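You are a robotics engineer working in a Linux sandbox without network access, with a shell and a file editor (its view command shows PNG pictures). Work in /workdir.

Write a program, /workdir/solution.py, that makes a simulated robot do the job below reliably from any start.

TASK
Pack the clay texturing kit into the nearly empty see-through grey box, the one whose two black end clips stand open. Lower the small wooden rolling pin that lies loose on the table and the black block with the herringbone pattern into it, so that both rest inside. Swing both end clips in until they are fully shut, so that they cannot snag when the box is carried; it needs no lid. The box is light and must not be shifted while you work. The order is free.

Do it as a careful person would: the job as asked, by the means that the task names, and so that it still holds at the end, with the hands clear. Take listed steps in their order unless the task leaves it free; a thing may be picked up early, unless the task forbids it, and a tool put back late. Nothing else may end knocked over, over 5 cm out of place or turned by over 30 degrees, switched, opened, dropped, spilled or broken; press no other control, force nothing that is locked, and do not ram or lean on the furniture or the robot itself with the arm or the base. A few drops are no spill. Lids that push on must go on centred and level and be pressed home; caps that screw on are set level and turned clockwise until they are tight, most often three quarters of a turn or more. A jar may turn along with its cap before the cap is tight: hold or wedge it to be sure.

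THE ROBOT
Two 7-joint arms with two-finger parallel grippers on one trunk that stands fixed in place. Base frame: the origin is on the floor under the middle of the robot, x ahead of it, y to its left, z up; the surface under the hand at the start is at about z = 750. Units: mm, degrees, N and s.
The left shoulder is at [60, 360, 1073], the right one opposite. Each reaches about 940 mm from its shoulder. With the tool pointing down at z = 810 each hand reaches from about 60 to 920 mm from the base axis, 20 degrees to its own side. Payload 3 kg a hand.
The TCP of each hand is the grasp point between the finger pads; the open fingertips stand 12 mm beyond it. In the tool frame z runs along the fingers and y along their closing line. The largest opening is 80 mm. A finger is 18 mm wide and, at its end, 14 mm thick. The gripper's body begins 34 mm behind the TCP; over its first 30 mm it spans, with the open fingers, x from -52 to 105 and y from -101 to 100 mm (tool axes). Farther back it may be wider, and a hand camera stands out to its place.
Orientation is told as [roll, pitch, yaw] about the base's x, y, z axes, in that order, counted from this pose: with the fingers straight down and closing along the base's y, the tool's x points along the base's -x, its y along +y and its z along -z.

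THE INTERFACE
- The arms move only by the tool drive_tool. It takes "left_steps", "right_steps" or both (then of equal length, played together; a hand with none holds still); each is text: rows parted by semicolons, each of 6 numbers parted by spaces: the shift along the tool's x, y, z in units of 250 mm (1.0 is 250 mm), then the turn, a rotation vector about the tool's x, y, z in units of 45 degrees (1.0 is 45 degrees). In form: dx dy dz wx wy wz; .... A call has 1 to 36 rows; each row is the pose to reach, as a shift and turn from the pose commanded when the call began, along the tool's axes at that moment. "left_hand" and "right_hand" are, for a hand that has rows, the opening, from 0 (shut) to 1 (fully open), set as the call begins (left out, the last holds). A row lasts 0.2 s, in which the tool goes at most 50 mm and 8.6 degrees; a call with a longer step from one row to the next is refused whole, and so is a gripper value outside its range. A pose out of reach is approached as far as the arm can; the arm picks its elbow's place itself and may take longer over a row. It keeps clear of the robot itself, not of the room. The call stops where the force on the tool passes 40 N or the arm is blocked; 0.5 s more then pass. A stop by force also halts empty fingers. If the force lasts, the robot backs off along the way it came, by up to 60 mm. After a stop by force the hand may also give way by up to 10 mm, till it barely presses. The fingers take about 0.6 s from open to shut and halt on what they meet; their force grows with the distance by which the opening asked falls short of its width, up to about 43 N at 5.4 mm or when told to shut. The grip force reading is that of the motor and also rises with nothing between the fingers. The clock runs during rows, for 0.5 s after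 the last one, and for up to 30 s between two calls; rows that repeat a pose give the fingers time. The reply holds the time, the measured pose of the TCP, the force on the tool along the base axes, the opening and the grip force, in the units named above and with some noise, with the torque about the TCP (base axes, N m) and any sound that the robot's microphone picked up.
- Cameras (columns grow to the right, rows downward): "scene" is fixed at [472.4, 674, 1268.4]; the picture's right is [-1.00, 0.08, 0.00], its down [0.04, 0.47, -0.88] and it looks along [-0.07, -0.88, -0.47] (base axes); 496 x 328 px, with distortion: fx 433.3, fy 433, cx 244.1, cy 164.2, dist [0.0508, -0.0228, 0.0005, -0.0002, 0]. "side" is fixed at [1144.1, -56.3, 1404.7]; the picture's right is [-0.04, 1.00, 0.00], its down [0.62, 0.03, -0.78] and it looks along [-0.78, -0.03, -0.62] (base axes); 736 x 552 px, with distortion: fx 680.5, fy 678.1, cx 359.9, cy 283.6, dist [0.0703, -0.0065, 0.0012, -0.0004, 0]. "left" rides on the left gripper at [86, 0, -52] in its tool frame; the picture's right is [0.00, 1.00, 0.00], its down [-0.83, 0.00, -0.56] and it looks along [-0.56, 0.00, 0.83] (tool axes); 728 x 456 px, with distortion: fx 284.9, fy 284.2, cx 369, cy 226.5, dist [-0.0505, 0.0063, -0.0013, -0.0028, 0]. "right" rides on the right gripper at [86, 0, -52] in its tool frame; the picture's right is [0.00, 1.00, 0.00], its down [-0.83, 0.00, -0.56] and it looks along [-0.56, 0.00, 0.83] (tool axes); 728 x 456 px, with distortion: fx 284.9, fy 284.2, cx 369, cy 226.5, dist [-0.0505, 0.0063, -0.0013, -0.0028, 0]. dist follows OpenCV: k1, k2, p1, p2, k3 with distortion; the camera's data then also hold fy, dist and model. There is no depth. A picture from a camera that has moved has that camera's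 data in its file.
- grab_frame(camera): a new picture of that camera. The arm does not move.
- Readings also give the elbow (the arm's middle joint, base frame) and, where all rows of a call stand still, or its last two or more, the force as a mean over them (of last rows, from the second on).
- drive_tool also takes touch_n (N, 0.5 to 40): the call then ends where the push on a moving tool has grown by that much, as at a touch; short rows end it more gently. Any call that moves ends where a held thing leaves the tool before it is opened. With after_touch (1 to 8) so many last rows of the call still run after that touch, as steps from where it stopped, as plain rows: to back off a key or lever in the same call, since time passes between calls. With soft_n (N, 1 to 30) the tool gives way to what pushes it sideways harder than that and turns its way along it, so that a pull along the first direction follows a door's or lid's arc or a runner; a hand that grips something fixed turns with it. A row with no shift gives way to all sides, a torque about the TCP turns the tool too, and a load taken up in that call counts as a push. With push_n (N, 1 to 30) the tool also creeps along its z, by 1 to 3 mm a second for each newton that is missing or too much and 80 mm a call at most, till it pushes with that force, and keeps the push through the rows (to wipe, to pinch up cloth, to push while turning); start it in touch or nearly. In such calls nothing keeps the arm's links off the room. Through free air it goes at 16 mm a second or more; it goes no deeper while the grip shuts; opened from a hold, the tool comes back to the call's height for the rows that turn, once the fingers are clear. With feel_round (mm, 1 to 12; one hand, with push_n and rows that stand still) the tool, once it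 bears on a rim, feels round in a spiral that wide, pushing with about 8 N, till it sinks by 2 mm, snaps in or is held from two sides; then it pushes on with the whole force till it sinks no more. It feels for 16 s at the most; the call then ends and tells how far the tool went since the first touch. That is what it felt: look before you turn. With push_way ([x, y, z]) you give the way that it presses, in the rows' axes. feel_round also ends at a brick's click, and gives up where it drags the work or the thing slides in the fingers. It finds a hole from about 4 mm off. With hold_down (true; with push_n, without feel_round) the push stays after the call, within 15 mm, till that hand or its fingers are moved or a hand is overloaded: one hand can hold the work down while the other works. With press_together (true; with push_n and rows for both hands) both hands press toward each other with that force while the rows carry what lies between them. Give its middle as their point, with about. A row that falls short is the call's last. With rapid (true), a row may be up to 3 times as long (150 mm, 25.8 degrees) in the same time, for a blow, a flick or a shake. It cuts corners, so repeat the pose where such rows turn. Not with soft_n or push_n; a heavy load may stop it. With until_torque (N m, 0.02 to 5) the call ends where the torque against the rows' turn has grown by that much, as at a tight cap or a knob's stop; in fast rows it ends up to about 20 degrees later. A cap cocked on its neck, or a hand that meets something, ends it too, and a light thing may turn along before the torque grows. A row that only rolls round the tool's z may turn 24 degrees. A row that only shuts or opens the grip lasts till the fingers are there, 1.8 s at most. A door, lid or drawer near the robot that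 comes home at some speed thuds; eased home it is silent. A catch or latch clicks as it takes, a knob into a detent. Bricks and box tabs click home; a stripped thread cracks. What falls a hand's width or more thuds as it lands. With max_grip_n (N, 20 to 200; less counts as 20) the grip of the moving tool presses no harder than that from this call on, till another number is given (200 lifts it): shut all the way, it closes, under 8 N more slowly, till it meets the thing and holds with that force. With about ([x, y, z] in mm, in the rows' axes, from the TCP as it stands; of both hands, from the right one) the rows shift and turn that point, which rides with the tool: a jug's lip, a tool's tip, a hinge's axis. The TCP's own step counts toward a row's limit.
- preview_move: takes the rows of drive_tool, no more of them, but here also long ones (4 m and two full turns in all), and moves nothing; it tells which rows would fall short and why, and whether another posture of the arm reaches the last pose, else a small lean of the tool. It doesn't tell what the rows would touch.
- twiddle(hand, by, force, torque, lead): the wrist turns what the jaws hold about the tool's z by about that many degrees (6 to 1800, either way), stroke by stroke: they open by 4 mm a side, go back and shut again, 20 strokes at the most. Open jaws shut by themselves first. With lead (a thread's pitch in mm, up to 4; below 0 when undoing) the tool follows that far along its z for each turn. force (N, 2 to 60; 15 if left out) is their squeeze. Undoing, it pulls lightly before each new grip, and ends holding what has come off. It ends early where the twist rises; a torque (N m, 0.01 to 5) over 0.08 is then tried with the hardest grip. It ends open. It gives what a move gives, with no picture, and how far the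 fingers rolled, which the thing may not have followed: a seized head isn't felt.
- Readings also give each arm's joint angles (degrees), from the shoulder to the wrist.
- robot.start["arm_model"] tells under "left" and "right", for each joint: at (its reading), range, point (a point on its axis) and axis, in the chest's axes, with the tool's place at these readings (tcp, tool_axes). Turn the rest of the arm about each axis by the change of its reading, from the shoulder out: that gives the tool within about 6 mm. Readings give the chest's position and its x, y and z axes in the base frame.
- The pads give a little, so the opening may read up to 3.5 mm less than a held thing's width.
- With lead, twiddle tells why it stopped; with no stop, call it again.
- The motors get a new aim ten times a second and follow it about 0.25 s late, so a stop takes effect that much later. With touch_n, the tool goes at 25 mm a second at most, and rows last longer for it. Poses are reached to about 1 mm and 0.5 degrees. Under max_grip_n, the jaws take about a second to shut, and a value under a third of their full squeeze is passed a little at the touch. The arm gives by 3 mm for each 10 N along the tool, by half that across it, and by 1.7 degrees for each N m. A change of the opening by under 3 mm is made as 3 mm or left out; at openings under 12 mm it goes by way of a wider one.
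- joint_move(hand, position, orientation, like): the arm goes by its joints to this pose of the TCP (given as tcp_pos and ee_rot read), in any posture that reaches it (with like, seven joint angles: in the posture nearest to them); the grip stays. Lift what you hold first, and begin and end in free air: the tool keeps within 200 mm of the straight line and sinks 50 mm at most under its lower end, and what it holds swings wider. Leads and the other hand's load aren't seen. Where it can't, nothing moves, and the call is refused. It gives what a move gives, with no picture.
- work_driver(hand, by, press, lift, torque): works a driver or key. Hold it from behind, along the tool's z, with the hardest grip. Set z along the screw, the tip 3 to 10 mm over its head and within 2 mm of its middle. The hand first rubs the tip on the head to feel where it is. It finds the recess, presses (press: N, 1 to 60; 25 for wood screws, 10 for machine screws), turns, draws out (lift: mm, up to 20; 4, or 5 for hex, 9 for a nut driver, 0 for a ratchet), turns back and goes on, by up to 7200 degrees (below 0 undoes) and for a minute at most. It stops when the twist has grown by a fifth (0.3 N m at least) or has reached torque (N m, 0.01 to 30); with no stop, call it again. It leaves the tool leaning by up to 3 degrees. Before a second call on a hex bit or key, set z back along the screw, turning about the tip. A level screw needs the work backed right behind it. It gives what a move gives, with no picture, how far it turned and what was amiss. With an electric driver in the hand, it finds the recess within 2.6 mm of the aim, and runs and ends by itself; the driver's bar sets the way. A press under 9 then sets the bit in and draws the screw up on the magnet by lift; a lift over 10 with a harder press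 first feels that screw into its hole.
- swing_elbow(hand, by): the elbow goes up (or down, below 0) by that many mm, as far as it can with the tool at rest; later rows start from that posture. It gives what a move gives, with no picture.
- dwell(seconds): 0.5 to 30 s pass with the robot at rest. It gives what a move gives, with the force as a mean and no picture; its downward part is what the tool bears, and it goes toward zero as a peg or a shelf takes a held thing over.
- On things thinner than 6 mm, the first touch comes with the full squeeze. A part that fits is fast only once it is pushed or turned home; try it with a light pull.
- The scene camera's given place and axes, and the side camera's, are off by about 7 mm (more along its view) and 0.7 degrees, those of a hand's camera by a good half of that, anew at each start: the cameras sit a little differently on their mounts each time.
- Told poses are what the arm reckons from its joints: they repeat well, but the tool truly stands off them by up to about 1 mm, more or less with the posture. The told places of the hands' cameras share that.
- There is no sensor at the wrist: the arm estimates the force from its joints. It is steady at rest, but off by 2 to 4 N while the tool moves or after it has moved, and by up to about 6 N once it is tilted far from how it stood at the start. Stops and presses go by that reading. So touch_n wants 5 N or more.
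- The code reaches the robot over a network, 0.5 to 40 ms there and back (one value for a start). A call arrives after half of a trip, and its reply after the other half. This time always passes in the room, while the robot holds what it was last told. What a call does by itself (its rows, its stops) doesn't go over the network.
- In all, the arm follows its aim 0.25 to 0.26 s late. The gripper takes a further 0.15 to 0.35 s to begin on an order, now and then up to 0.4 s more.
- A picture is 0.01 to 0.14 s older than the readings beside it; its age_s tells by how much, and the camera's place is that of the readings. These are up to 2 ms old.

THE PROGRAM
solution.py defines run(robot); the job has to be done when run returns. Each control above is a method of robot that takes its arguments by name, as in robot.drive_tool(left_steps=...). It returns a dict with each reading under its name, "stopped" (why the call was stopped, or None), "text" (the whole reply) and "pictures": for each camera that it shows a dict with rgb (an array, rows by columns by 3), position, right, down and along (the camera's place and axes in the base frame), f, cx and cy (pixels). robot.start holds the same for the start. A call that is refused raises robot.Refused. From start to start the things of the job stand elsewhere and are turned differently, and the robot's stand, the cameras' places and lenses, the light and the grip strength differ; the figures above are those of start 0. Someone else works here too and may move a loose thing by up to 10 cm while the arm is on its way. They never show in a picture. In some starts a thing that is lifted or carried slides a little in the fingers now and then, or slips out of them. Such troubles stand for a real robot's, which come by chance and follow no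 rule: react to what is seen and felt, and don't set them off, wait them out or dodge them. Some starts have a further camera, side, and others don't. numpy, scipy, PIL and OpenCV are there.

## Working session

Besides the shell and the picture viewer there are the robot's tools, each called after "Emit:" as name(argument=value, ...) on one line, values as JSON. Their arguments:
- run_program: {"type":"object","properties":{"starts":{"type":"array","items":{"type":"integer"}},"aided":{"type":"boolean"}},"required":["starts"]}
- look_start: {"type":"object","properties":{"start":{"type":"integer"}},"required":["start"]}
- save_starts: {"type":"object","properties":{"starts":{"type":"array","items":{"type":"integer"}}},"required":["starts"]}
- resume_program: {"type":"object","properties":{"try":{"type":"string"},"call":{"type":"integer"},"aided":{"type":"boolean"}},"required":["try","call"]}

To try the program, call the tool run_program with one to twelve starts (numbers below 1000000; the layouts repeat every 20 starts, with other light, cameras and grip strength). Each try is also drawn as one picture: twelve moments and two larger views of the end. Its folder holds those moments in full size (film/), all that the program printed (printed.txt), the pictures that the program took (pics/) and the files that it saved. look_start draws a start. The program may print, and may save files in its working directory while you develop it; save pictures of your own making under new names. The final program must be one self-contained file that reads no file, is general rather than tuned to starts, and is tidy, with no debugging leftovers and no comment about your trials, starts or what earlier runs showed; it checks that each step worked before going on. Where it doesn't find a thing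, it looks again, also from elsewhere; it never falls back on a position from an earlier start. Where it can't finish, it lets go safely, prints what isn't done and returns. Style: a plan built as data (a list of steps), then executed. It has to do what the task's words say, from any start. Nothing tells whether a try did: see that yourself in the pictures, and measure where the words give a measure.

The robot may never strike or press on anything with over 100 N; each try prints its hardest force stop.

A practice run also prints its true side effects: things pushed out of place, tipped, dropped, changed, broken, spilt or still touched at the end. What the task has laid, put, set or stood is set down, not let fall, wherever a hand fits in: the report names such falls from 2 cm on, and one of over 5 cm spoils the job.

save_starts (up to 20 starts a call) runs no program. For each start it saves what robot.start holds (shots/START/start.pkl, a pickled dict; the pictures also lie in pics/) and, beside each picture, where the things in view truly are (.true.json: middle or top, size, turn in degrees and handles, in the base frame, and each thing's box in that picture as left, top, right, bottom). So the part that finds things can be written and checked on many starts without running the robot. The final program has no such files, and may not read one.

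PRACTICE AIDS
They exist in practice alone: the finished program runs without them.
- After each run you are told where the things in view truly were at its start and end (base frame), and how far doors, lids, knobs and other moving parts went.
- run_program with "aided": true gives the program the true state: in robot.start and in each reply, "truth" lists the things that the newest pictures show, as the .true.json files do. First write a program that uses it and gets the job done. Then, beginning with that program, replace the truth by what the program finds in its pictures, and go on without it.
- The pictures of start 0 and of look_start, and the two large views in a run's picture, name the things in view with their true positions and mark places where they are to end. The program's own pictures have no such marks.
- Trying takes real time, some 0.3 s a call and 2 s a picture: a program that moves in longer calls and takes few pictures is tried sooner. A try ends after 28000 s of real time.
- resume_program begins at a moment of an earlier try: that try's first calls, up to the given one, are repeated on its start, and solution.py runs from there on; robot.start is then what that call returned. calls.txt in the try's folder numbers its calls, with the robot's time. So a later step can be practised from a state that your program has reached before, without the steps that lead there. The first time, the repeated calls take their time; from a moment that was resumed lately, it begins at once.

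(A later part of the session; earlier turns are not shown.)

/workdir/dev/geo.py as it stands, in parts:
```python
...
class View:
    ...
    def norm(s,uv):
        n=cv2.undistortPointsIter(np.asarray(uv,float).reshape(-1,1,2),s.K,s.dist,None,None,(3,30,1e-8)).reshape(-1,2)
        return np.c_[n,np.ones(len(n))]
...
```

View /workdir/pics/m.png

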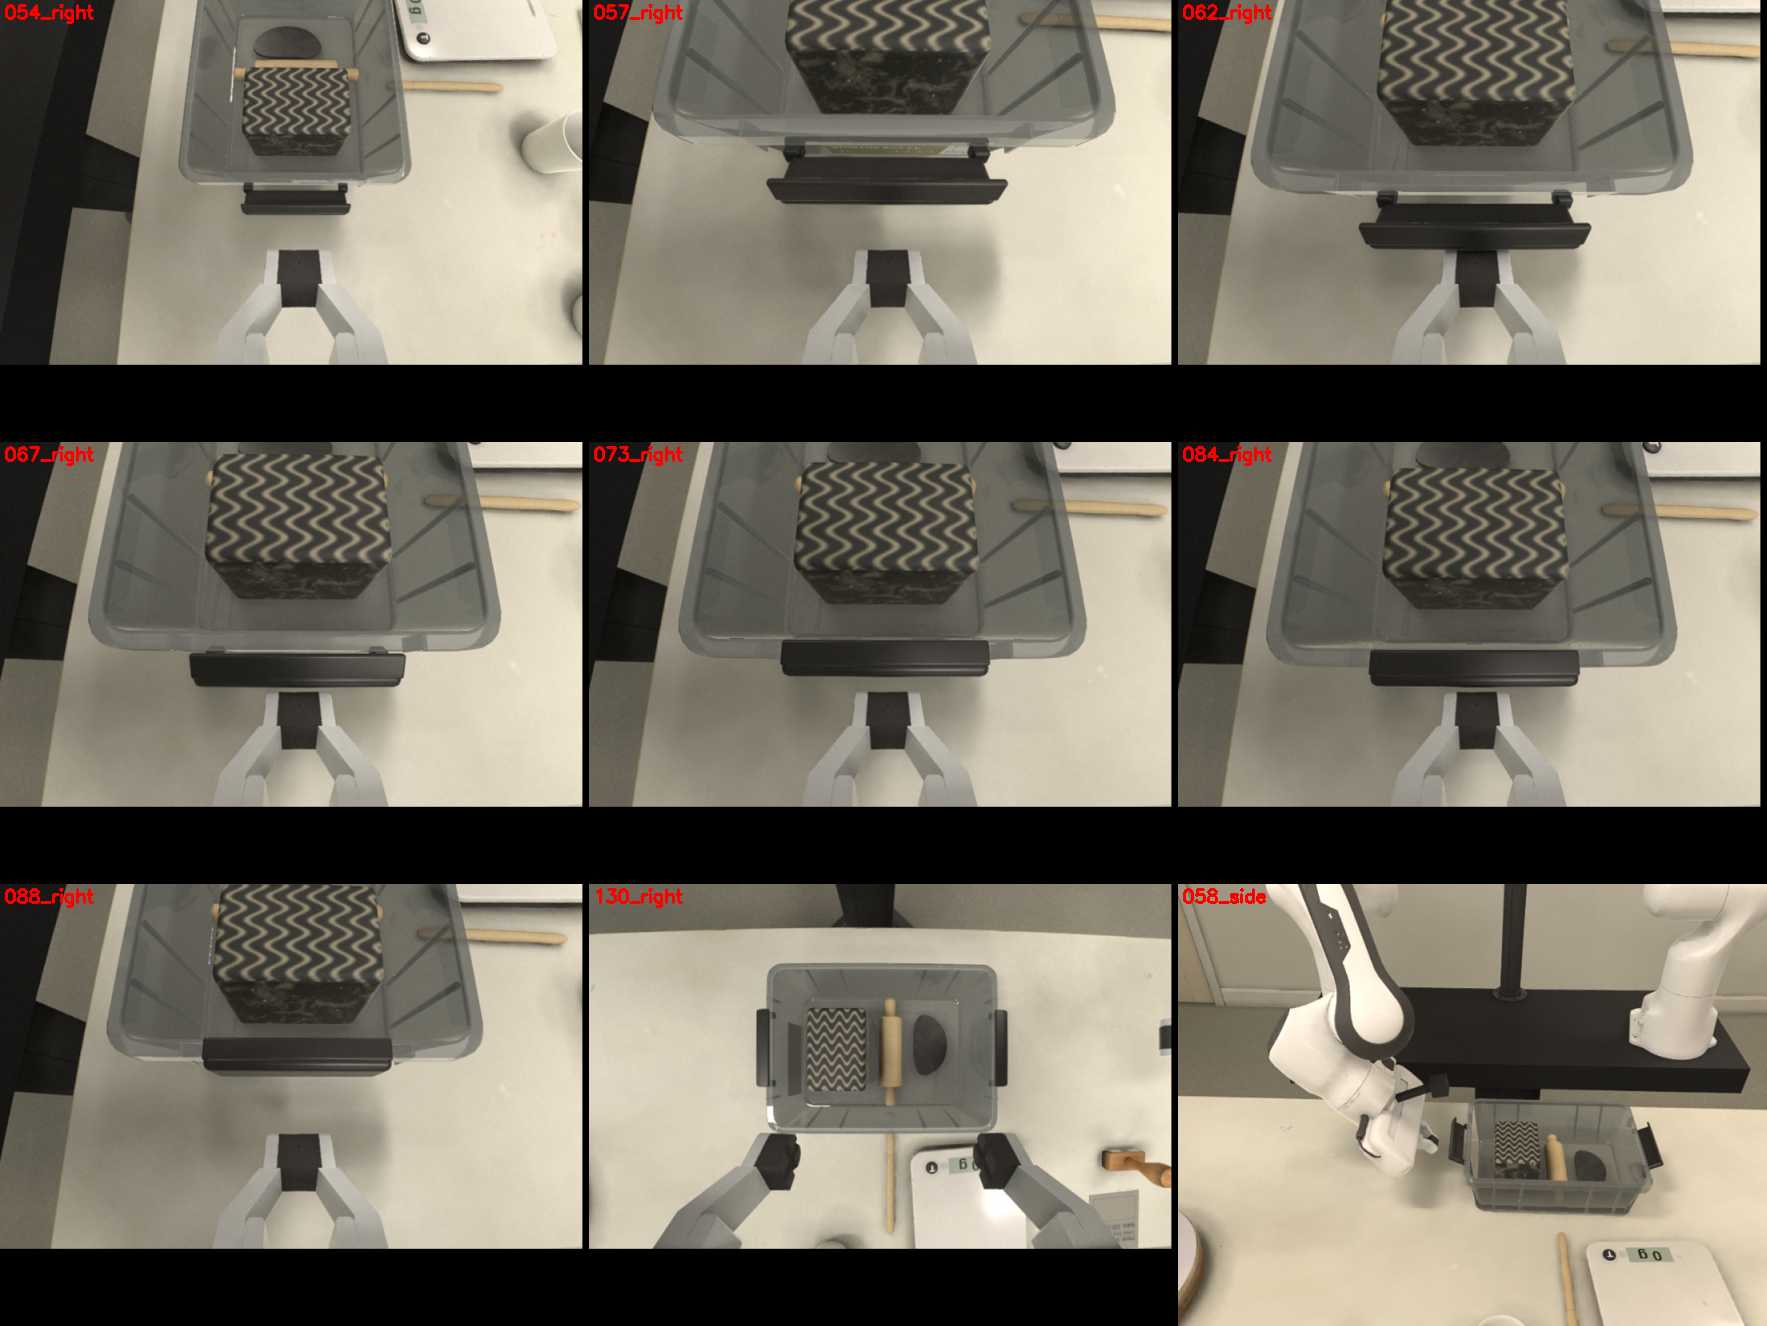

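```bash
cd /workdir; df -h . | tail -1; cat > dev/e4.py <<'E'
import math, pickle
import numpy as np
from scipy.spatial.transform import Rotation as Rot
DOWN = np.diag([-1.0, 1.0, -1.0])
def axes(pose):
    return Rot.from_euler('ZYX', pose[3:], degrees=True).as_matrix() @ DOWN
LOG = []
class Hand:
    def __init__(s, robot, side):
        s.robot, s.side = robot, side
        s.sign = 1 if side == 'left' else -1
        s.shoulder = np.array([60, 360 * s.sign, 1073.])
        s.read(robot.start); s.aim = s.pose.copy()
    def read(s, r, yaw=0):
        e = r[s.side + '_ee_rot']
        s.pose = np.r_[r[s.side + '_tcp_pos'], yaw + (e[2] - yaw + 180) % 360 - 180, e[1], e[0]]
        s.open = r[s.side + '_opening']; s.f = r[s.side + '_ft_force']
    def text(s, poses):
        R = axes(s.aim)
        return '; '.join(' '.join('%.5f' % v for v in np.r_[R.T @ (p[:3] - s.aim[:3]) / 250, Rot.from_matrix(R.T @ axes(p)).as_rotvec(degrees=True) / 45]) for p in poses)
    def path(s, goals, step, turn):
        out = []; a = s.aim
        for b in goals:
            b = np.array(b, float)
            n = max(1, math.ceil(np.linalg.norm(b[:3] - a[:3]) / step), math.ceil(np.abs(b[3:] - a[3:]).sum() / turn))
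            out += [a + (b - a) * (i + 1) / n for i in range(n)]; a = b
        return out
    def can(s, *goals):
        r = s.robot.preview_move(**{s.side + '_steps': s.text(s.path(goals, 400, 60))})
        k = s.side + ' hand would fall short'
        if k in r: print('   cannot', np.round(goals[-1]), r[k])
        return k not in r
    def go(s, *goals, opening=None, step=45, hold=1, **kw):
        P = s.path(goals or [s.aim], step, 8); P += [P[-1]] * hold
        while P:
            part, P = P[:36], P[36:]
            a = {s.side + '_steps': s.text(part)}
            if opening is not None: a[s.side + '_hand'] = opening / 80; opening = None
            r = s.robot.drive_tool(**a, **kw)
            s.read(r, part[-1][3])
            s.aim = s.pose.copy() if r['stopped'] else part[-1]
            print('%.1f' % r['clock'], s.side, part[-1].round(1), 'err', (s.pose - part[-1]).round(1), s.f, s.open, r[s.side + '_finger_force'], r['stopped'] or '', r.get('heard', ''))
            if r['stopped']: break
        return r
    def look(s, tag):
        r = s.robot.grab_frame(camera=s.side)
        T = {t['name']: t for t in r['truth']}
        LOG.append(dict(tag=tag, side=s.side, pose=s.pose, open=s.open, truth=T))
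        print('   T', tag, [(n[-6:], t['centre'], t.get('yaw', t.get('now')), t.get('tilt')) for n, t in T.items() if n in NAMES])
        return T
NAMES = ('spares box', 'thick wooden roller', 'black pattern block')
def campose(cam, yaw, tilt):
    p = np.r_[0, 0, 0, yaw, tilt, 0.]
    p[:3] = cam - axes(p) @ [86, 0, -52]
    return p
def run(robot):
    try: job(robot)
    finally: pickle.dump(LOG, open('log.pkl', 'wb'))
def job(robot):
    R, L = Hand(robot, 'right'), Hand(robot, 'left')
    for h in (R, L):
        h.go(campose([520, 230 * h.sign, 1220], 0, 18)); T = h.look('survey')
    c = np.array(T['spares box']['centre'], float)
    park = lambda h: [420, 400 * h.sign, 1100, 0, 0, 0]
    R.go(park(R))
    for h in (L, R):
        for off, z, yaw, tilt in (((-40, 40), 1080, 60, 25), ((-90, 30), 1040, 0, 0), ((0, 60), 1100, -80, 15), ((20, 30), 1090, -170, 25)):
            p = campose([c[0] + off[0], c[1] + h.sign * off[1], z], yaw * h.sign, tilt)
            if h.can(p): h.go(p); h.look('box')
        if h is L: h.go(park(h))
    for name, width, grip, off, slot in (('thick wooden roller', 55, 772, 30, 10), ('black pattern block', 80, 808, 0, -55)):
        for attempt in range(3):
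            R.go(campose([560, -230, 1200], 0, 18), opening=80); T = R.look('find')
            for k in range(3):
                t = T[name]; p = np.array(t['centre'], float)
                yaw = -90 + (t['yaw'] + 180) % 180 - 90
                u = np.array([math.cos(math.radians(yaw)), math.sin(math.radians(yaw)), 0])
                g = np.r_[(p + off * u)[:2], grip, yaw, 0, 0]
                up = lambda q, z: np.r_[q[:2], z, q[3:]]
                if not R.can(up(g, 880), g):
                    g[5] = 6
                    if not R.can(up(g, 880), g): g[5] = -6; R.can(up(g, 880), g)
                R.go(up(g, 880), opening=width); T = R.look('hover')
                if np.linalg.norm(np.array(T[name]['centre']) - p) < 2: break
            R.go(up(g, grip + 30)); R.look('near'); R.go(g, step=5, touch_n=8); T = R.look('at')
            if np.linalg.norm(np.array(T[name]['centre']) - p) > 4:
                R.go(up(g, 900)); continue
            R.go(opening=0, hold=5); R.look('gripped')
            z = grip + 108
            R.go(up(g, z), step=25); R.look('lifted')
            q = np.array([c[0] + off, c[1] + slot, z, 0, 0, 0])
            if not R.can(q, up(q, grip)): q = np.array([c[0] - off, c[1] + slot, z, 180, 0, 0]); R.can(q, up(q, grip))
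            R.go(q, step=30); R.look('over')
            if R.open < 20: continue
            R.go(up(q, grip + 30), step=15); R.look('inside')
            R.go(up(q, grip - 3), step=3, touch_n=6); R.look('down')
            R.go(opening=min(80, width - 9 if off else 80), hold=4); R.look('open')
            R.go(up(R.aim, 920), step=20); R.look('left')
            R.go(campose([c[0] - 60, c[1] - 40, 1080], 0, 15)); R.look('check')
            break
    for h in (R, L):
        O = np.r_[0, 0, 0, 90 * h.sign, 45, 0]
        at = lambda out, up: np.r_[np.array([c[0], c[1] + h.sign * (137.5 + out), 814 + up]) - axes(O) @ [9, 0, 12], O[3:]]
        h.can(at(40, 100), at(40, 0), at(5, 20))
        h.go(at(40, 100), opening=0); h.look('clip hover')
        h.go(at(40, 0), at(26, 0), step=20); h.look('clip near')
        h.go(at(19, 9), at(15, 14.5), at(13, 18), step=3); h.look('clip mid')
        for out in np.arange(12, 5, -1):
            if h.go(at(out, 19.5)).get('heard'): break
        print('click at', out)
        h.go(at(30, 25), at(40, 100), step=20); h.look('clip done')
        h.go(park(h))
    R.go(campose([c[0] - 60, c[1] - 40, 1080], 0, 15)); R.look('final')
E
cp dev/e4.py solution.py
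```

```text
/dev/vda        252G  1.6G   80G   2% /
```

Emit:
run_program(starts=[1,2,4,8,16,18], aided=true)

```text
start 1: the program ran to its end; ended at 130 s after 110 calls; force stops 0; side effects: none; picture: runs/005_start1/film.png
truly, at the start (base frame, mm): thick wooden roller middle [840.0, -175.0, 766.0], turned -90.0 degrees; spares box middle [650.0, 50.0, 791.0], turned 0.0 degrees; black pattern block middle [670.0, -250.0, 786.0], turned -90.0 degrees; spares box front clip middle [650.0, -101.0, 821.0], turned to 60.4 degrees (shut 0.0, open 120.0); spares box back clip middle [650.0, 201.0, 821.0], turned to 60.4 degrees (shut 0.0, open 120.0); black kidney rib middle [640.0, 118.0, 756.0]
truly, at the end (base frame, mm): thick wooden roller middle [650.0, 60.0, 770.0], turned -1.0 degrees; spares box middle [650.0, 50.0, 791.0], turned 0.0 degrees; black pattern block middle [651.0, -5.0, 790.0], turned 0.0 degrees; spares box front clip middle [650.0, -88.0, 829.0], turned to 0.0 degrees (shut 0.0, open 120.0); spares box back clip middle [650.0, 188.0, 829.0], turned to 0.0 degrees (shut 0.0, open 120.0); black kidney rib middle [640.0, 118.0, 756.0]; kitchen scale tare button middle [818.0, 119.0, 769.0], slid to -0.0 (shut 0.0, open 2.0); wooden stirring stick middle [850.0, 60.0, 754.0], turned 0.0 degrees; kitchen scale middle [900.0, 180.0, 759.0], turned -86.0 degrees; mixing cup middle [970.0, -30.0, 778.0], turned -90.0 degrees
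truly, parts that move: spares box front clip turns from 0 (shut) to 120 (open) degrees: 60.4 at the start, 0 to 60.4 on the way, 0 at the end; spares box back clip turns from 0 (shut) to 120 (open) degrees: 60.4 at the start, 0 to 60.5 on the way, 0 at the end; kitchen scale tare button slides from 0 (shut) to 2 (open) mm: -0 at the start, -0 to -0 on the way, -0 at the end; lilac turntable turns from 0 (shut) to 360 (open) degrees: -0 at the start, -0 to -0 on the way, -0 at the end
[ 650.  -114.3  835.6  -90.    45.     0. ] err [-0.1 -0.3 -0.1 -0.1 -0.1 -0.2] [-0.6, -1.5, -2.9] 0.0 22.0  
101.4 right [ 650.  -113.3  835.6  -90.    45.     0. ] err [-0.1  0.  -0.3 -0.1 -0.1 -0.2] [-0.4, -1.4, -2.6] 0.0 21.7  
102.4 right [ 650.  -112.3  835.6  -90.    45.     0. ] err [-0.1  0.1 -0.2 -0.1 -0.1 -0.2] [-0.3, -1.2, -2.2] 0.0 22.4  click
click at 10
104.3 right [ 650.  -142.3  916.1  -90.    45.     0. ] err [-0.8  0.1  0.7 -0.1 -0.1 -0.1] [0.7, -1.1, -1.8] 0.0 21.9  
   T clip done [('roller', [650.0, 60.0, 770.0], -1.0, 0), ('es box', [650.0, 50.0, 791.0], 0.0, 0), (' block', [651.0, -5.0, 790.0], 0.0, 0)]
108.5 right [ 420. -400. 1100.    0.    0.    0.] err [-0.7 -0.4  0.2  0.   0.1  0.2] [1.9, 0.2, -0.2] 0.0 21.4  
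112.7 left [650.  242.3 916.1  90.   45.    0. ] err [-1.8 -0.3 -1.1  0.2  0.   0.3] [0.3, 0.3, -0.7] 0.0 21.9  
   T clip hover [('roller', [650.0, 60.0, 770.0], -1.0, 0), ('es box', [650.0, 50.0, 791.0], 0.0, 0), (' block', [651.0, -5.0, 790.0], 0.0, 0)]
114.7 left [650.  228.3 816.1  90.   45.    0. ] err [-2.  -0.4 -1.4  0.1  0.   0.2] [-0.3, 0.8, 0.6] 0.0 21.3  
   T clip near [('roller', [650.0, 60.0, 770.0], -1.0, 0), ('es box', [650.0, 50.0, 791.0], 0.0, 0), (' block', [651.0, -5.0, 790.0], 0.0, 0)]
117.3 left [650.  215.3 834.1  90.   45.    0. ] err [-2.2 -0.8 -1.3  0.1  0.   0.2] [1.4, 1.5, 0.7] 0.0 21.9  
   T clip mid [('roller', [650.0, 60.0, 770.0], -1.0, 0), ('es box', [650.0, 50.0, 791.0], 0.0, 0), (' block', [651.0, -5.0, 790.0], 0.0, 0)]
118.3 left [650.  214.3 835.6  90.   45.    0. ] err [-2.4 -0.9 -0.7  0.1  0.   0.2] [0.9, 1.1, 0.0] 0.0 21.8  
119.2 left [650.  213.3 835.6  90.   45.    0. ] err [-2.3  0.2 -0.7  0.1  0.   0.2] [0.9, 1.1, 0.0] 0.0 22.4  
120.1 left [650.  212.3 835.6  90.   45.    0. ] err [-2.4 -0.2 -0.9  0.1  0.   0.2] [1.8, 2.2, -0.8] 0.0 21.8  click
click at 10
122.1 left [650.  242.3 916.1  90.   45.    0. ] err [-1.6 -0.7 -0.9  0.1 -0.1  0.2] [-0.7, 1.3, -0.4] 0.0 21.6  
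   T clip done [('roller', [650.0, 60.0, 770.0], -1.0, 0), ('es box', [650.0, 50.0, 791.0], 0.0, 0), (' block', [651.0, -5.0, 790.0], 0.0, 0)]
126.3 left [ 420.  400. 1100.    0.    0.    0.] err [-0.5 -0.7 -0.2 -0.2  0.3  0.1] [0.0, 1.0, -2.6] 0.0 22.0  
130.0 right [ 659.6   10.  1007.5    0.    15.     0. ] err [-0.2 -0.9 -0.3 -0.1  0.  -0.3] [-0.6, -1.4, 0.5] 0.0 21.7  
   T final [('roller', [650.0, 60.0, 770.0], -1.0, 0), ('es box', [650.0, 50.0, 791.0], 0.0, 0), (' block', [651.0, -5.0, 790.0], 0.0, 0)]

start 2: the program ran to its end; ended at 125 s after 109 calls; force stops 0; side effects: none; picture: runs/005_start2/film.png
truly, at the start (base frame, mm): thick wooden roller middle [790.0, -225.0, 766.0], turned -90.0 degrees; spares box middle [600.0, 0.0, 791.0], turned 0.0 degrees; black pattern block middle [620.0, -300.0, 786.0], turned -90.0 degrees; spares box front clip middle [600.0, -151.0, 821.0], turned to 60.4 degrees (shut 0.0, open 120.0); spares box back clip middle [600.0, 151.0, 821.0], turned to 60.4 degrees (shut 0.0, open 120.0); black kidney rib middle [590.0, 68.0, 756.0]; rubber stamp middle [770.0, 380.0, 789.0], turned -90.0 degrees; kitchen scale tare button middle [768.0, 69.0, 769.0], slid to -0.0 (shut 0.0, open 2.0)
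truly, at the end (base frame, mm): thick wooden roller middle [600.0, 10.0, 770.0], turned 0.0 degrees; spares box middle [600.0, 0.0, 791.0], turned 0.0 degrees; black pattern block middle [600.0, -55.0, 790.0], turned 0.0 degrees; spares box front clip middle [600.0, -138.0, 829.0], turned to 0.0 degrees (shut 0.0, open 120.0); spares box back clip middle [600.0, 138.0, 829.0], turned to 0.0 degrees (shut 0.0, open 120.0); black kidney rib middle [590.0, 68.0, 756.0]; kitchen scale tare button middle [768.0, 69.0, 769.0], slid to -0.0 (shut 0.0, open 2.0); wooden stirring stick middle [800.0, 10.0, 754.0], turned 0.0 degrees; kitchen scale middle [850.0, 130.0, 759.0], turned -86.0 degrees; mixing cup middle [920.0, -80.0, 778.0], turned -90.0 degrees
truly, parts that move: spares box front clip turns from 0 (shut) to 120 (open) degrees: 60.4 at the start, 0 to 60.4 on the way, 0 at the end; spares box back clip turns from 0 (shut) to 120 (open) degrees: 60.4 at the start, 0 to 60.5 on the way, 0 at the end; kitchen scale tare button slides from 0 (shut) to 2 (open) mm: -0 at the start, -0 to -0 on the way, -0 at the end; lilac turntable turns from 0 (shut) to 360 (open) degrees: -0 at the start, -0 to -0 on the way, -0 at the end
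 770.0], 0.0, 0), ('es box', [600.0, 0.0, 791.0], 0.0, 0), (' block', [600.0, -55.0, 790.0], 0.0, 0)]
98.0 right [ 600.  -164.3  835.6  -90.    45.     0. ] err [ 0.2  0.2 -0.4  0.1 -0.1 -0.1] [-4.2, -0.9, -3.0] 0.0 28.7  
98.9 right [ 600.  -163.3  835.6  -90.    45.     0. ] err [ 0.2  0.2 -0.5  0.  -0.1 -0.1] [-4.2, -0.4, -3.2] 0.0 28.5  
99.8 right [ 600.  -162.3  835.6  -90.    45.     0. ] err [ 0.3  0.3 -0.3  0.  -0.1 -0.1] [-4.0, -0.2, -2.8] 0.0 28.5  click
click at 10
101.7 right [ 600.  -192.3  916.1  -90.    45.     0. ] err [-0.2 -0.2 -0.3  0.  -0.1 -0.1] [-3.7, 1.6, -1.4] 0.0 28.5  
   T clip done [('roller', [600.0, 10.0, 770.0], 0.0, 0), ('es box', [600.0, 0.0, 791.0], 0.0, 0), (' block', [600.0, -55.0, 790.0], 0.0, 0)]
105.8 right [ 420. -400. 1100.    0.    0.    0.] err [ 0.6 -0.8 -0.5  0.4  0.2  0.3] [-0.9, 1.0, 1.5] 0.0 28.4  
110.0 left [600.  192.3 916.1  90.   45.    0. ] err [-0.2 -0.  -0.2 -0.3  0.   0.1] [1.4, -0.5, 0.3] 0.0 29.7  
   T clip hover [('roller', [600.0, 10.0, 770.0], 0.0, 0), ('es box', [600.0, 0.0, 791.0], 0.0, 0), (' block', [600.0, -55.0, 790.0], 0.0, 0)]
111.9 left [600.  178.3 816.1  90.   45.    0. ] err [-0.8 -0.3  0.7  0.1  0.   0.1] [2.1, -0.4, -0.8] 0.0 28.8  
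   T clip near [('roller', [600.0, 10.0, 770.0], 0.0, 0), ('es box', [600.0, 0.0, 791.0], 0.0, 0), (' block', [600.0, -55.0, 790.0], 0.0, 0)]
114.4 left [600.  165.3 834.1  90.   45.    0. ] err [-0.5 -0.6  0.6  0.   0.   0.1] [1.5, -0.9, -1.3] 0.0 29.3  
   T clip mid [('roller', [600.0, 10.0, 770.0], 0.0, 0), ('es box', [600.0, 0.0, 791.0], 0.0, 0), (' block', [600.0, -55.0, 790.0], 0.0, 0)]
115.4 left [600.  164.3 835.6  90.   45.    0. ] err [-0.7 -0.2  0.4  0.1  0.   0.1] [2.1, -1.4, -2.0] 0.0 29.3  
116.3 left [600.  163.3 835.6  90.   45.    0. ] err [-0.8 -0.4  0.4  0.1  0.   0.1] [2.2, -0.7, -0.8] 0.0 28.6  click
click at 11
118.0 left [600.  192.3 916.1  90.   45.    0. ] err [-0.4 -0.   0.2  0.1  0.   0.1] [3.0, -1.5, -3.5] 0.0 28.8  
   T clip done [('roller', [600.0, 10.0, 770.0], 0.0, 0), ('es box', [600.0, 0.0, 791.0], 0.0, 0), (' block', [600.0, -55.0, 790.0], 0.0, 0)]
122.1 left [ 420.  400. 1100.    0.    0.    0.] err [-0.1  0.2  0.5  0.  -0.1 -0.1] [-0.3, -0.7, 0.1] 0.0 28.6  
124.9 right [ 609.6  -40.  1007.5    0.    15.     0. ] err [-0.3 -0.1 -0.7  0.2  0.1 -0.2] [-1.0, -0.6, 0.7] 0.0 28.4  
   T final [('roller', [600.0, 10.0, 770.0], 0.0, 0), ('es box', [600.0, 0.0, 791.0], 0.0, 0), (' block', [600.0, -55.0, 790.0], 0.0, 0)]

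start 4: the program ran to its end; ended at 128 s after 111 calls; force stops 0; side effects: none; picture: runs/005_start4/film.png
truly, at the start (base frame, mm): thick wooden roller middle [640.0, -175.0, 766.0], turned -90.0 degrees; spares box middle [450.0, 50.0, 791.0], turned 0.0 degrees; black pattern block middle [470.0, -250.0, 786.0], turned -90.0 degrees; spares box front clip middle [450.0, -101.0, 821.0], turned to 60.4 degrees (shut 0.0, open 120.0); spares box back clip middle [450.0, 201.0, 821.0], turned to 60.4 degrees (shut 0.0, open 120.0); kitchen scale tare button middle [618.0, 119.0, 769.0], slid to -0.0 (shut 0.0, open 2.0); kitchen scale middle [700.0, 180.0, 759.0], turned -86.0 degrees; wooden stirring stick middle [650.0, 60.0, 754.0], turned 0.0 degrees; black kidney rib middle [440.0, 118.0, 756.0]; black paint cup middle [800.0, -230.0, 778.0], turned -90.0 degrees; leopard spotted pot middle [697.0, -537.0, 845.0], turned -90.0 degrees; rubber stamp middle [620.0, 430.0, 789.0], turned -90.0 degrees; mixing cup middle [770.0, -30.0, 778.0], turned -90.0 degrees
truly, at the end (base frame, mm): thick wooden roller middle [450.0, 60.0, 770.0], turned 0.0 degrees; spares box middle [450.0, 50.0, 791.0], turned 0.0 degrees; black pattern block middle [450.0, -5.0, 790.0], turned 0.0 degrees; spares box front clip middle [450.0, -88.0, 829.0], turned to 0.0 degrees (shut 0.0, open 120.0); spares box back clip middle [450.0, 188.0, 829.0], turned to 0.0 degrees (shut 0.0, open 120.0); black kidney rib middle [440.0, 118.0, 756.0]; kitchen scale tare button middle [618.0, 119.0, 769.0], slid to -0.0 (shut 0.0, open 2.0); wooden stirring stick middle [650.0, 60.0, 754.0], turned 0.0 degrees; rubber stamp middle [620.0, 430.0, 789.0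], turned -90.0 degrees; kitchen scale middle [700.0, 180.0, 759.0], turned -86.0 degrees; mixing cup middle [770.0, -30.0, 778.0], turned -90.0 degrees
truly, parts that move: spares box front clip turns from 0 (shut) to 120 (open) degrees: 60.4 at the start, 0 to 60.4 on the way, 0 at the end; spares box back clip turns from 0 (shut) to 120 (open) degrees: 60.4 at the start, 0 to 60.5 on the way, 0 at the end; kitchen scale tare button slides from 0 (shut) to 2 (open) mm: -0 at the start, -0 to -0 on the way, -0 at the end; lilac turntable turns from 0 (shut) to 360 (open) degrees: -0 at the start, -0 to -0 on the way, -0 at the end

99.7 right [ 450.  -113.3  835.6  -90.    45.     0. ] err [-0.3  0.2 -0.  -0.2 -0.1  0. ] [-0.8, 1.1, 0.5] 0.0 31.4  
100.7 right [ 450.  -112.3  835.6  -90.    45.     0. ] err [-1.  -0.1 -0.4 -0.2 -0.1  0. ] [-0.3, 1.1, 0.9] 0.0 31.4  click
click at 10
102.6 right [ 450.  -142.3  916.1  -90.    45.     0. ] err [-0.9 -0.1 -0.  -0.3 -0.1  0. ] [-0.7, 2.4, -0.2] 0.0 31.8  
   T clip done [('roller', [450.0, 60.0, 770.0], 0.0, 0), ('es box', [450.0, 50.0, 791.0], 0.0, 0), (' block', [450.0, -5.0, 790.0], 0.0, 0)]
106.7 right [ 420. -400. 1100.    0.    0.    0.] err [-1.7  0.4  0.  -0.1 -0.2 -0.1] [0.2, -1.0, 1.7] 0.0 31.8  
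110.9 left [450.  242.3 916.1  90.   45.    0. ] err [-0.1  1.4 -0.6 -0.3 -0.3 -0.1] [-0.6, 0.8, 1.4] 0.0 31.4  
   T clip hover [('roller', [450.0, 60.0, 770.0], 0.0, 0), ('es box', [450.0, 50.0, 791.0], 0.0, 0), (' block', [450.0, -5.0, 790.0], 0.0, 0)]
112.8 left [450.  228.3 816.1  90.   45.    0. ] err [-0.1  1.1 -0.9 -0.3 -0.3 -0.1] [-1.0, -0.3, 0.1] 0.0 32.0  
   T clip near [('roller', [450.0, 60.0, 770.0], 0.0, 0), ('es box', [450.0, 50.0, 791.0], 0.0, 0), (' block', [450.0, -5.0, 790.0], 0.0, 0)]
115.3 left [450.  215.3 834.1  90.   45.    0. ] err [ 0.4  1.  -0.4 -0.3 -0.3 -0.1] [-1.6, 0.2, 0.8] 0.0 32.1  
   T clip mid [('roller', [450.0, 60.0, 770.0], 0.0, 0), ('es box', [450.0, 50.0, 791.0], 0.0, 0), (' block', [450.0, -5.0, 790.0], 0.0, 0)]
116.3 left [450.  214.3 835.6  90.   45.    0. ] err [-0.4  0.4 -0.6 -0.3 -0.3 -0.1] [-2.6, -1.0, 0.9] 0.0 31.8  
117.2 left [450.  213.3 835.6  90.   45.    0. ] err [-0.4  1.5 -0.6 -0.3 -0.3 -0.1] [-2.6, -1.1, 1.1] 0.0 31.9  
118.1 left [450.  212.3 835.6  90.   45.    0. ] err [-0.3  0.6 -0.5 -0.3 -0.3 -0.1] [-1.4, -0.2, 0.9] 0.0 32.0  
119.0 left [450.  211.3 835.6  90.   45.    0. ] err [ 0.3  0.8 -0.6 -0.3 -0.3 -0.1] [-1.5, 0.1, 0.5] 0.0 32.1  click
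click at 9
121.0 left [450.  242.3 916.1  90.   45.    0. ] err [-0.2  0.9 -0.1 -0.3 -0.4 -0.1] [-0.8, -1.6, 1.6] 0.0 31.7  
   T clip done [('roller', [450.0, 60.0, 770.0], 0.0, 0), ('es box', [450.0, 50.0, 791.0], 0.0, 0), (' block', [450.0, -5.0, 790.0], 0.0, 0)]
125.1 left [ 420.  400. 1100.    0.    0.    0.] err [-0.2  0.4  0.5 -0.3  0.1  0.1] [0.3, -0.5, 0.4] 0.0 31.9  
128.0 right [ 459.6   10.  1007.5    0.    15.     0. ] err [ 0.2  0.1 -0.2 -0.3 -0.1 -0.2] [-0.1, -0.2, -0.1] 0.0 31.9  
   T final [('roller', [450.0, 60.0, 770.0], 0.0, 0), ('es box', [450.0, 50.0, 791.0], 0.0, 0), (' block', [450.0, -5.0, 790.0], 0.0, 0)]

start 8: the program ran to its end; ended at 130 s after 108 calls; force stops 0; side effects: none; picture: runs/005_start8/film.png
truly, at the start (base frame, mm): thick wooden roller middle [790.0, -75.0, 766.0], turned -90.0 degrees; spares box middle [600.0, 150.0, 791.0], turned 0.0 degrees; black pattern block middle [620.0, -150.0, 786.0], turned -90.0 degrees; spares box front clip middle [600.0, -1.0, 821.0], turned to 60.4 degrees (shut 0.0, open 120.0); spares box back clip middle [600.0, 301.0, 821.0], turned to 60.4 degrees (shut 0.0, open 120.0); black kidney rib middle [590.0, 218.0, 756.0]; kitchen scale tare button middle [768.0, 219.0, 769.0], slid to -0.0 (shut 0.0, open 2.0)
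truly, at the end (base frame, mm): thick wooden roller middle [601.0, 160.0, 770.0], turned 0.0 degrees; spares box middle [600.0, 150.0, 791.0], turned 0.0 degrees; black pattern block middle [601.0, 95.0, 790.0], turned 0.0 degrees; spares box front clip middle [600.0, 12.0, 829.0], turned to 0.0 degrees (shut 0.0, open 120.0); spares box back clip middle [600.0, 288.0, 829.0], turned to 0.0 degrees (shut 0.0, open 120.0); black kidney rib middle [590.0, 218.0, 756.0]; kitchen scale tare button middle [768.0, 219.0, 769.0], slid to -0.0 (shut 0.0, open 2.0); wooden stirring stick middle [800.0, 160.0, 754.0], turned 0.0 degrees; kitchen scale middle [850.0, 280.0, 759.0], turned -86.0 degrees; mixing cup middle [920.0, 70.0, 778.0], turned -90.0 degrees
truly, parts that move: spares box front clip turns from 0 (shut) to 120 (open) degrees: 60.4 at the start, 0 to 60.4 on the way, 0 at the end; spares box back clip turns from 0 (shut) to 120 (open) degrees: 60.4 at the start, 0 to 60.5 on the way, 0 at the end; kitchen scale tare button slides from 0 (shut) to 2 (open) mm: -0 at the start, -0 to -0 on the way, -0 at the end; lilac turntable turns from 0 (shut) to 360 (open) degrees: -0 at the start, -0 to -0 on the way, -0 at the end
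 0.0, 0)]
101.4 right [600.  -14.3 835.6 -90.   45.    0. ] err [-0.5 -0.3 -0.8 -0.1  0.1  0.1] [0.4, 1.0, 0.2] 0.0 32.6  
102.3 right [600.  -13.3 835.6 -90.   45.    0. ] err [-0.6 -0.2  0.4 -0.1  0.1  0.1] [0.7, 0.5, 1.0] 0.0 32.6  
103.3 right [600.  -12.3 835.6 -90.   45.    0. ] err [-1.1  0.1  0.6 -0.1  0.1  0.1] [0.5, 0.3, 0.9] 0.0 32.6  click
click at 10
105.2 right [600.  -42.3 916.1 -90.   45.    0. ] err [-1.  -0.3 -0.6 -0.1  0.1  0.1] [0.9, 1.1, 0.4] 0.0 32.8  
   T clip done [('roller', [601.0, 160.0, 770.0], 0.0, 0), ('es box', [600.0, 150.0, 791.0], 0.0, 0), (' block', [601.0, 95.0, 790.0], 0.0, 0)]
109.4 right [ 420. -400. 1100.    0.    0.    0.] err [-2.4  0.2 -0.4 -0.2  0.   0. ] [1.2, 0.2, -0.2] 0.0 32.0  
113.5 left [600.  342.3 916.1  90.   45.    0. ] err [ 0.2  0.4  0.1 -0.1 -0.2  0.1] [-2.2, 2.1, -0.4] 0.0 32.3  
   T clip hover [('roller', [601.0, 160.0, 770.0], 0.0, 0), ('es box', [600.0, 150.0, 791.0], 0.0, 0), (' block', [601.0, 95.0, 790.0], 0.0, 0)]
115.5 left [600.  328.3 816.1  90.   45.    0. ] err [ 0.   0.8 -0.2 -0.1 -0.2  0. ] [-1.3, 1.0, -1.2] 0.0 32.2  
   T clip near [('roller', [601.0, 160.0, 770.0], 0.0, 0), ('es box', [600.0, 150.0, 791.0], 0.0, 0), (' block', [601.0, 95.0, 790.0], 0.0, 0)]
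118.0 left [600.  315.3 834.1  90.   45.    0. ] err [-0.3  0.4 -0.2 -0.2 -0.2  0. ] [-0.6, 1.5, 0.7] 0.0 32.6  
   T clip mid [('roller', [601.0, 160.0, 770.0], 0.0, 0), ('es box', [600.0, 150.0, 791.0], 0.0, 0), (' block', [601.0, 95.0, 790.0], 0.0, 0)]
119.0 left [600.  314.3 835.6  90.   45.    0. ] err [-0.3  0.4 -0.1 -0.1 -0.2  0. ] [-2.6, 0.2, 0.4] 0.0 32.3  
119.9 left [600.  313.3 835.6  90.   45.    0. ] err [ 0.1  0.2 -0.4 -0.1 -0.2  0.1] [-1.2, 2.6, -1.5] 0.0 32.9  
120.9 left [600.  312.3 835.6  90.   45.    0. ] err [ 0.  -0.1 -0.5 -0.1 -0.2  0. ] [-1.6, 2.7, -1.8] 0.0 32.6  click
click at 10
122.8 left [600.  342.3 916.1  90.   45.    0. ] err [ 0.3  0.3  0.2 -0.1 -0.2  0. ] [-0.7, 2.0, -0.6] 0.0 32.2  
   T clip done [('roller', [601.0, 160.0, 770.0], 0.0, 0), ('es box', [600.0, 150.0, 791.0], 0.0, 0), (' block', [601.0, 95.0, 790.0], 0.0, 0)]
127.0 left [ 420.  400. 1100.    0.    0.    0.] err [ 0.3  0.1  0.5 -0.2  0.   0. ] [-0.1, -1.0, -1.1] 0.0 32.5  
130.3 right [ 609.6  110.  1007.5    0.    15.     0. ] err [-1.2  0.3 -0.5 -0.3 -0.3 -0.2] [0.8, 0.4, 0.0] 0.0 32.2  
   T final [('roller', [601.0, 160.0, 770.0], 0.0, 0), ('es box', [600.0, 150.0, 791.0], 0.0, 0), (' block', [601.0, 95.0, 790.0], 0.0, 0)]

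start 16: the program ran to its end; ended at 146 s after 131 calls; force stops 0; side effects: none; picture: runs/005_start16/film.png
truly, at the start (base frame, mm): thick wooden roller middle [640.0, -225.0, 766.0], turned -90.0 degrees; spares box middle [450.0, 0.0, 791.0], turned 0.0 degrees; black pattern block middle [470.0, -300.0, 786.0], turned -90.0 degrees; spares box front clip middle [450.0, -151.0, 821.0], turned to 60.4 degrees (shut 0.0, open 120.0); spares box back clip middle [450.0, 151.0, 821.0], turned to 60.4 degrees (shut 0.0, open 120.0); rubber stamp middle [620.0, 380.0, 789.0], turned -90.0 degrees; kitchen scale middle [700.0, 130.0, 759.0], turned -86.0 degrees; kitchen scale tare button middle [618.0, 69.0, 769.0], slid to -0.0 (shut 0.0, open 2.0); order ticket middle [740.0, 380.0, 751.0], its own corners [[675.0, 422.0, 750.0], [680.0, 332.0, 750.0], [805.0, 338.0, 750.0], [800.0, 428.0, 750.0]], 100% lying open; black paint cup middle [800.0, -280.0, 778.0], turned -90.0 degrees; leopard spotted pot middle [697.0, -587.0, 845.0], turned -90.0 degrees; wooden stirring stick middle [650.0, 10.0, 754.0], turned 0.0 degrees
truly, at the end (base frame, mm): thick wooden roller middle [450.0, 9.0, 770.0], turned 0.0 degrees; spares box middle [450.0, 0.0, 791.0], turned 0.0 degrees; black pattern block middle [450.0, -55.0, 790.0], turned 0.0 degrees; spares box front clip middle [450.0, -138.0, 829.0], turned to 0.0 degrees (shut 0.0, open 120.0); spares box back clip middle [450.0, 138.0, 829.0], turned to 0.0 degrees (shut 0.0, open 120.0); black kidney rib middle [440.0, 68.0, 756.0]; kitchen scale tare button middle [618.0, 69.0, 769.0], slid to -0.0 (shut 0.0, open 2.0); wooden stirring stick middle [650.0, 10.0, 754.0], turned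 0.0 degrees; rubber stamp middle [620.0, 380.0, 789.0], turned -90.0 degrees; kitchen scale middle [700.0, 130.0, 759.0], turned -86.0 degrees; mixing cup middle [770.0, -80.0, 778.0], turned -90.0 degrees
truly, parts that move: spares box front clip turns from 0 (shut) to 120 (open) degrees: 60.4 at the start, 0 to 60.4 on the way, 0 at the end; spares box back clip turns from 0 (shut) to 120 (open) degrees: 60.4 at the start, 0 to 60.5 on the way, 0 at the end; kitchen scale tare button slides from 0 (shut) to 2 (open) mm: -0 at the start, -0 to -0 on the way, -0 at the end; lilac turntable turns from 0 (shut) to 360 (open) degrees: -0 at the start, -0 to -0 on the way, -0 at the end
 [450.0, 9.0, 770.0], 0.0, 0), ('es box', [450.0, 0.0, 791.0], 0.0, 0), (' block', [450.0, -55.0, 790.0], 0.0, 0)]
118.3 right [ 450.  -164.3  835.6  -90.    45.     0. ] err [-0.3 -0.2 -0.5 -0.3  0.  -0.3] [1.7, -1.9, 1.4] 0.0 24.0  
119.3 right [ 450.  -163.3  835.6  -90.    45.     0. ] err [ 0.   0.2 -0.6 -0.3  0.  -0.3] [1.7, -1.8, 1.3] 0.0 24.5  
120.2 right [ 450.  -162.3  835.6  -90.    45.     0. ] err [-0.3  0.3 -0.6 -0.3  0.  -0.3] [1.4, -1.9, 1.6] 0.0 25.0  click
click at 10
122.2 right [ 450.  -192.3  916.1  -90.    45.     0. ] err [-0.7 -0.3 -0.1 -0.4  0.  -0.3] [0.6, -0.2, 2.5] 0.0 23.7  
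   T clip done [('roller', [450.0, 9.0, 770.0], 0.0, 0), ('es box', [450.0, 0.0, 791.0], 0.0, 0), (' block', [450.0, -55.0, 790.0], 0.0, 0)]
126.3 right [ 420. -400. 1100.    0.    0.    0.] err [-0.4  0.5 -0.2  0.   0.   0.2] [0.6, -0.9, 1.3] 0.0 24.4  
130.5 left [450.  192.3 916.1  90.   45.    0. ] err [-2.1 -0.4 -0.  -0.1 -0.1  0.3] [-1.0, 1.2, -2.9] 0.0 24.4  
   T clip hover [('roller', [450.0, 9.0, 770.0], 0.0, 0), ('es box', [450.0, 0.0, 791.0], 0.0, 0), (' block', [450.0, -55.0, 790.0], 0.0, 0)]
132.5 left [450.  178.3 816.1  90.   45.    0. ] err [-2.4 -0.4  0.2 -0.2 -0.1  0.3] [-1.4, 3.3, -3.1] 0.0 24.2  
   T clip near [('roller', [450.0, 9.0, 770.0], 0.0, 0), ('es box', [450.0, 0.0, 791.0], 0.0, 0), (' block', [450.0, -55.0, 790.0], 0.0, 0)]
135.0 left [450.  165.3 834.1  90.   45.    0. ] err [-2.3 -0.1  0.2 -0.2 -0.1  0.3] [0.2, 1.0, -1.8] 0.0 24.2  
   T clip mid [('roller', [450.0, 9.0, 770.0], 0.0, 0), ('es box', [450.0, 0.0, 791.0], 0.0, 0), (' block', [450.0, -55.0, 790.0], 0.0, 0)]
136.0 left [450.  164.3 835.6  90.   45.    0. ] err [-2.1 -0.7  0.4 -0.2 -0.1  0.3] [0.6, 1.4, -1.7] 0.0 24.2  
136.9 left [450.  163.3 835.6  90.   45.    0. ] err [-2.1 -0.6  0.4 -0.2 -0.1  0.3] [0.9, 1.4, -1.8] 0.0 24.5  click
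click at 11
138.7 left [450.  192.3 916.1  90.   45.    0. ] err [-2.  -0.1 -0.2 -0.2 -0.2  0.3] [0.5, 0.4, -1.7] 0.0 24.5  
   T clip done [('roller', [450.0, 9.0, 770.0], 0.0, 0), ('es box', [450.0, 0.0, 791.0], 0.0, 0), (' block', [450.0, -55.0, 790.0], 0.0, 0)]
142.8 left [ 420.  400. 1100.    0.    0.    0.] err [-0.3  0.2  0.3 -0.3  0.4 -0.3] [1.1, -1.7, -3.3] 0.0 24.3  
145.5 right [ 459.6  -40.  1007.5    0.    15.     0. ] err [ 0.8  0.1 -0.5 -0.1  0.1 -0.1] [2.3, -0.4, -0.4] 0.0 24.2  
   T final [('roller', [450.0, 9.0, 770.0], 0.0, 0), ('es box', [450.0, 0.0, 791.0], 0.0, 0), (' block', [450.0, -55.0, 790.0], 0.0, 0)]

start 18: the program ran to its end; ended at 127 s after 110 calls; force stops 0; side effects: none; picture: runs/005_start18/film.png
truly, at the start (base frame, mm): thick wooden roller middle [840.0, -275.0, 766.0], turned -90.0 degrees; spares box middle [650.0, -50.0, 791.0], turned 0.0 degrees; black pattern block middle [670.0, -350.0, 786.0], turned -90.0 degrees; spares box front clip middle [650.0, -201.0, 821.0], turned to 60.4 degrees (shut 0.0, open 120.0); spares box back clip middle [650.0, 101.0, 821.0], turned to 60.4 degrees (shut 0.0, open 120.0); black kidney rib middle [640.0, 18.0, 756.0]; kitchen scale tare button middle [818.0, 19.0, 769.0], slid to -0.0 (shut 0.0, open 2.0)
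truly, at the end (base frame, mm): thick wooden roller middle [651.0, -39.0, 770.0], turned 0.0 degrees; spares box middle [650.0, -50.0, 791.0], turned 0.0 degrees; black pattern block middle [649.0, -105.0, 790.0], turned 0.0 degrees; spares box front clip middle [650.0, -188.0, 829.0], turned to 0.0 degrees (shut 0.0, open 120.0); spares box back clip middle [650.0, 88.0, 829.0], turned to 0.0 degrees (shut 0.0, open 120.0); black kidney rib middle [640.0, 18.0, 756.0]; kitchen scale tare button middle [818.0, 19.0, 769.0], slid to -0.0 (shut 0.0, open 2.0); wooden stirring stick middle [850.0, -40.0, 754.0], turned 0.0 degrees; kitchen scale middle [900.0, 80.0, 759.0], turned -86.0 degrees; mixing cup middle [970.0, -130.0, 778.0], turned -90.0 degrees
truly, parts that move: spares box front clip turns from 0 (shut) to 120 (open) degrees: 60.4 at the start, 0 to 60.4 on the way, 0 at the end; spares box back clip turns from 0 (shut) to 120 (open) degrees: 60.4 at the start, 0 to 60.5 on the way, 0 at the end; kitchen scale tare button slides from 0 (shut) to 2 (open) mm: -0 at the start, -0 to -0 on the way, -0 at the end; lilac turntable turns from 0 (shut) to 360 (open) degrees: -0 at the start, -0 to -0 on the way, -0 at the end
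-214.3  835.6  -90.    45.     0. ] err [ 0.9 -0.4  0.2  0.  -0.3 -0.3] [0.0, -0.7, 1.5] 0.0 29.1  
99.7 right [ 650.  -213.3  835.6  -90.    45.     0. ] err [ 0.4 -0.1  0.1  0.  -0.3 -0.3] [0.3, -0.7, 1.7] 0.0 29.4  
100.6 right [ 650.  -212.3  835.6  -90.    45.     0. ] err [ 1.2  0.   0.1  0.  -0.3 -0.3] [0.2, -0.6, 2.0] 0.0 29.9  click
click at 10
102.5 right [ 650.  -242.3  916.1  -90.    45.     0. ] err [ 0.6  0.2  0.3 -0.1 -0.3 -0.3] [0.9, -2.0, 1.7] 0.0 29.8  
   T clip done [('roller', [651.0, -39.0, 770.0], 0.0, 0), ('es box', [650.0, -50.0, 791.0], 0.0, 0), (' block', [649.0, -105.0, 790.0], 0.0, 0)]
106.7 right [ 420. -400. 1100.    0.    0.    0.] err [ 1.2  0.6  0.6  0.2  0.2 -0.2] [-0.5, 0.1, 0.7] 0.0 29.4  
110.8 left [650.  142.3 916.1  90.   45.    0. ] err [-0.8 -0.   0.1  0.  -0.1  0. ] [0.7, 2.0, 0.0] 0.0 18.7  
   T clip hover [('roller', [651.0, -39.0, 770.0], 0.0, 0), ('es box', [650.0, -50.0, 791.0], 0.0, 0), (' block', [649.0, -105.0, 790.0], 0.0, 0)]
112.7 left [650.  128.3 816.1  90.   45.    0. ] err [-0.6 -0.8  0.3 -0.1 -0.1  0. ] [0.4, 0.5, 1.1] 0.0 18.9  
   T clip near [('roller', [651.0, -39.0, 770.0], 0.0, 0), ('es box', [650.0, -50.0, 791.0], 0.0, 0), (' block', [649.0, -105.0, 790.0], 0.0, 0)]
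115.3 left [650.  115.3 834.1  90.   45.    0. ] err [-0.6 -0.1  0.3 -0.1 -0.2  0. ] [1.0, 1.5, -1.3] 0.0 17.9  
   T clip mid [('roller', [651.0, -39.0, 770.0], 0.0, 0), ('es box', [650.0, -50.0, 791.0], 0.0, 0), (' block', [649.0, -105.0, 790.0], 0.0, 0)]
116.2 left [650.  114.3 835.6  90.   45.    0. ] err [ 0.3 -0.5 -0.1 -0.1 -0.2  0. ] [1.3, 2.2, -1.6] 0.0 18.5  
117.2 left [650.  113.3 835.6  90.   45.    0. ] err [-0.4 -0.4  1.  -0.1 -0.2  0. ] [1.2, 2.9, -1.4] 0.0 18.9  
118.1 left [650.  112.3 835.6  90.   45.    0. ] err [ 0.  -0.8  0.9 -0.1 -0.2  0. ] [1.3, 3.8, -1.3] 0.0 18.3  click
click at 10
120.0 left [650.  142.3 916.1  90.   45.    0. ] err [-0.3 -0.1  0.8 -0.1 -0.2 -0.1] [1.6, 2.0, -2.3] 0.0 18.6  
   T clip done [('roller', [651.0, -39.0, 770.0], 0.0, 0), ('es box', [650.0, -50.0, 791.0], 0.0, 0), (' block', [649.0, -105.0, 790.0], 0.0, 0)]
124.1 left [ 420.  400. 1100.    0.    0.    0.] err [-0.5  0.5  0.1 -0.1 -0.2  0.1] [0.6, 2.2, 1.0] 0.0 18.5  
126.8 right [ 659.6  -90.  1007.5    0.    15.     0. ] err [ 0.3  0.5 -0.6  0.   0.1 -0.2] [0.2, -0.9, 0.6] 0.0 29.5  
   T final [('roller', [651.0, -39.0, 770.0], 0.0, 0), ('es box', [650.0, -50.0, 791.0], 0.0, 0), (' block', [649.0, -105.0, 790.0], 0.0, 0)]
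```

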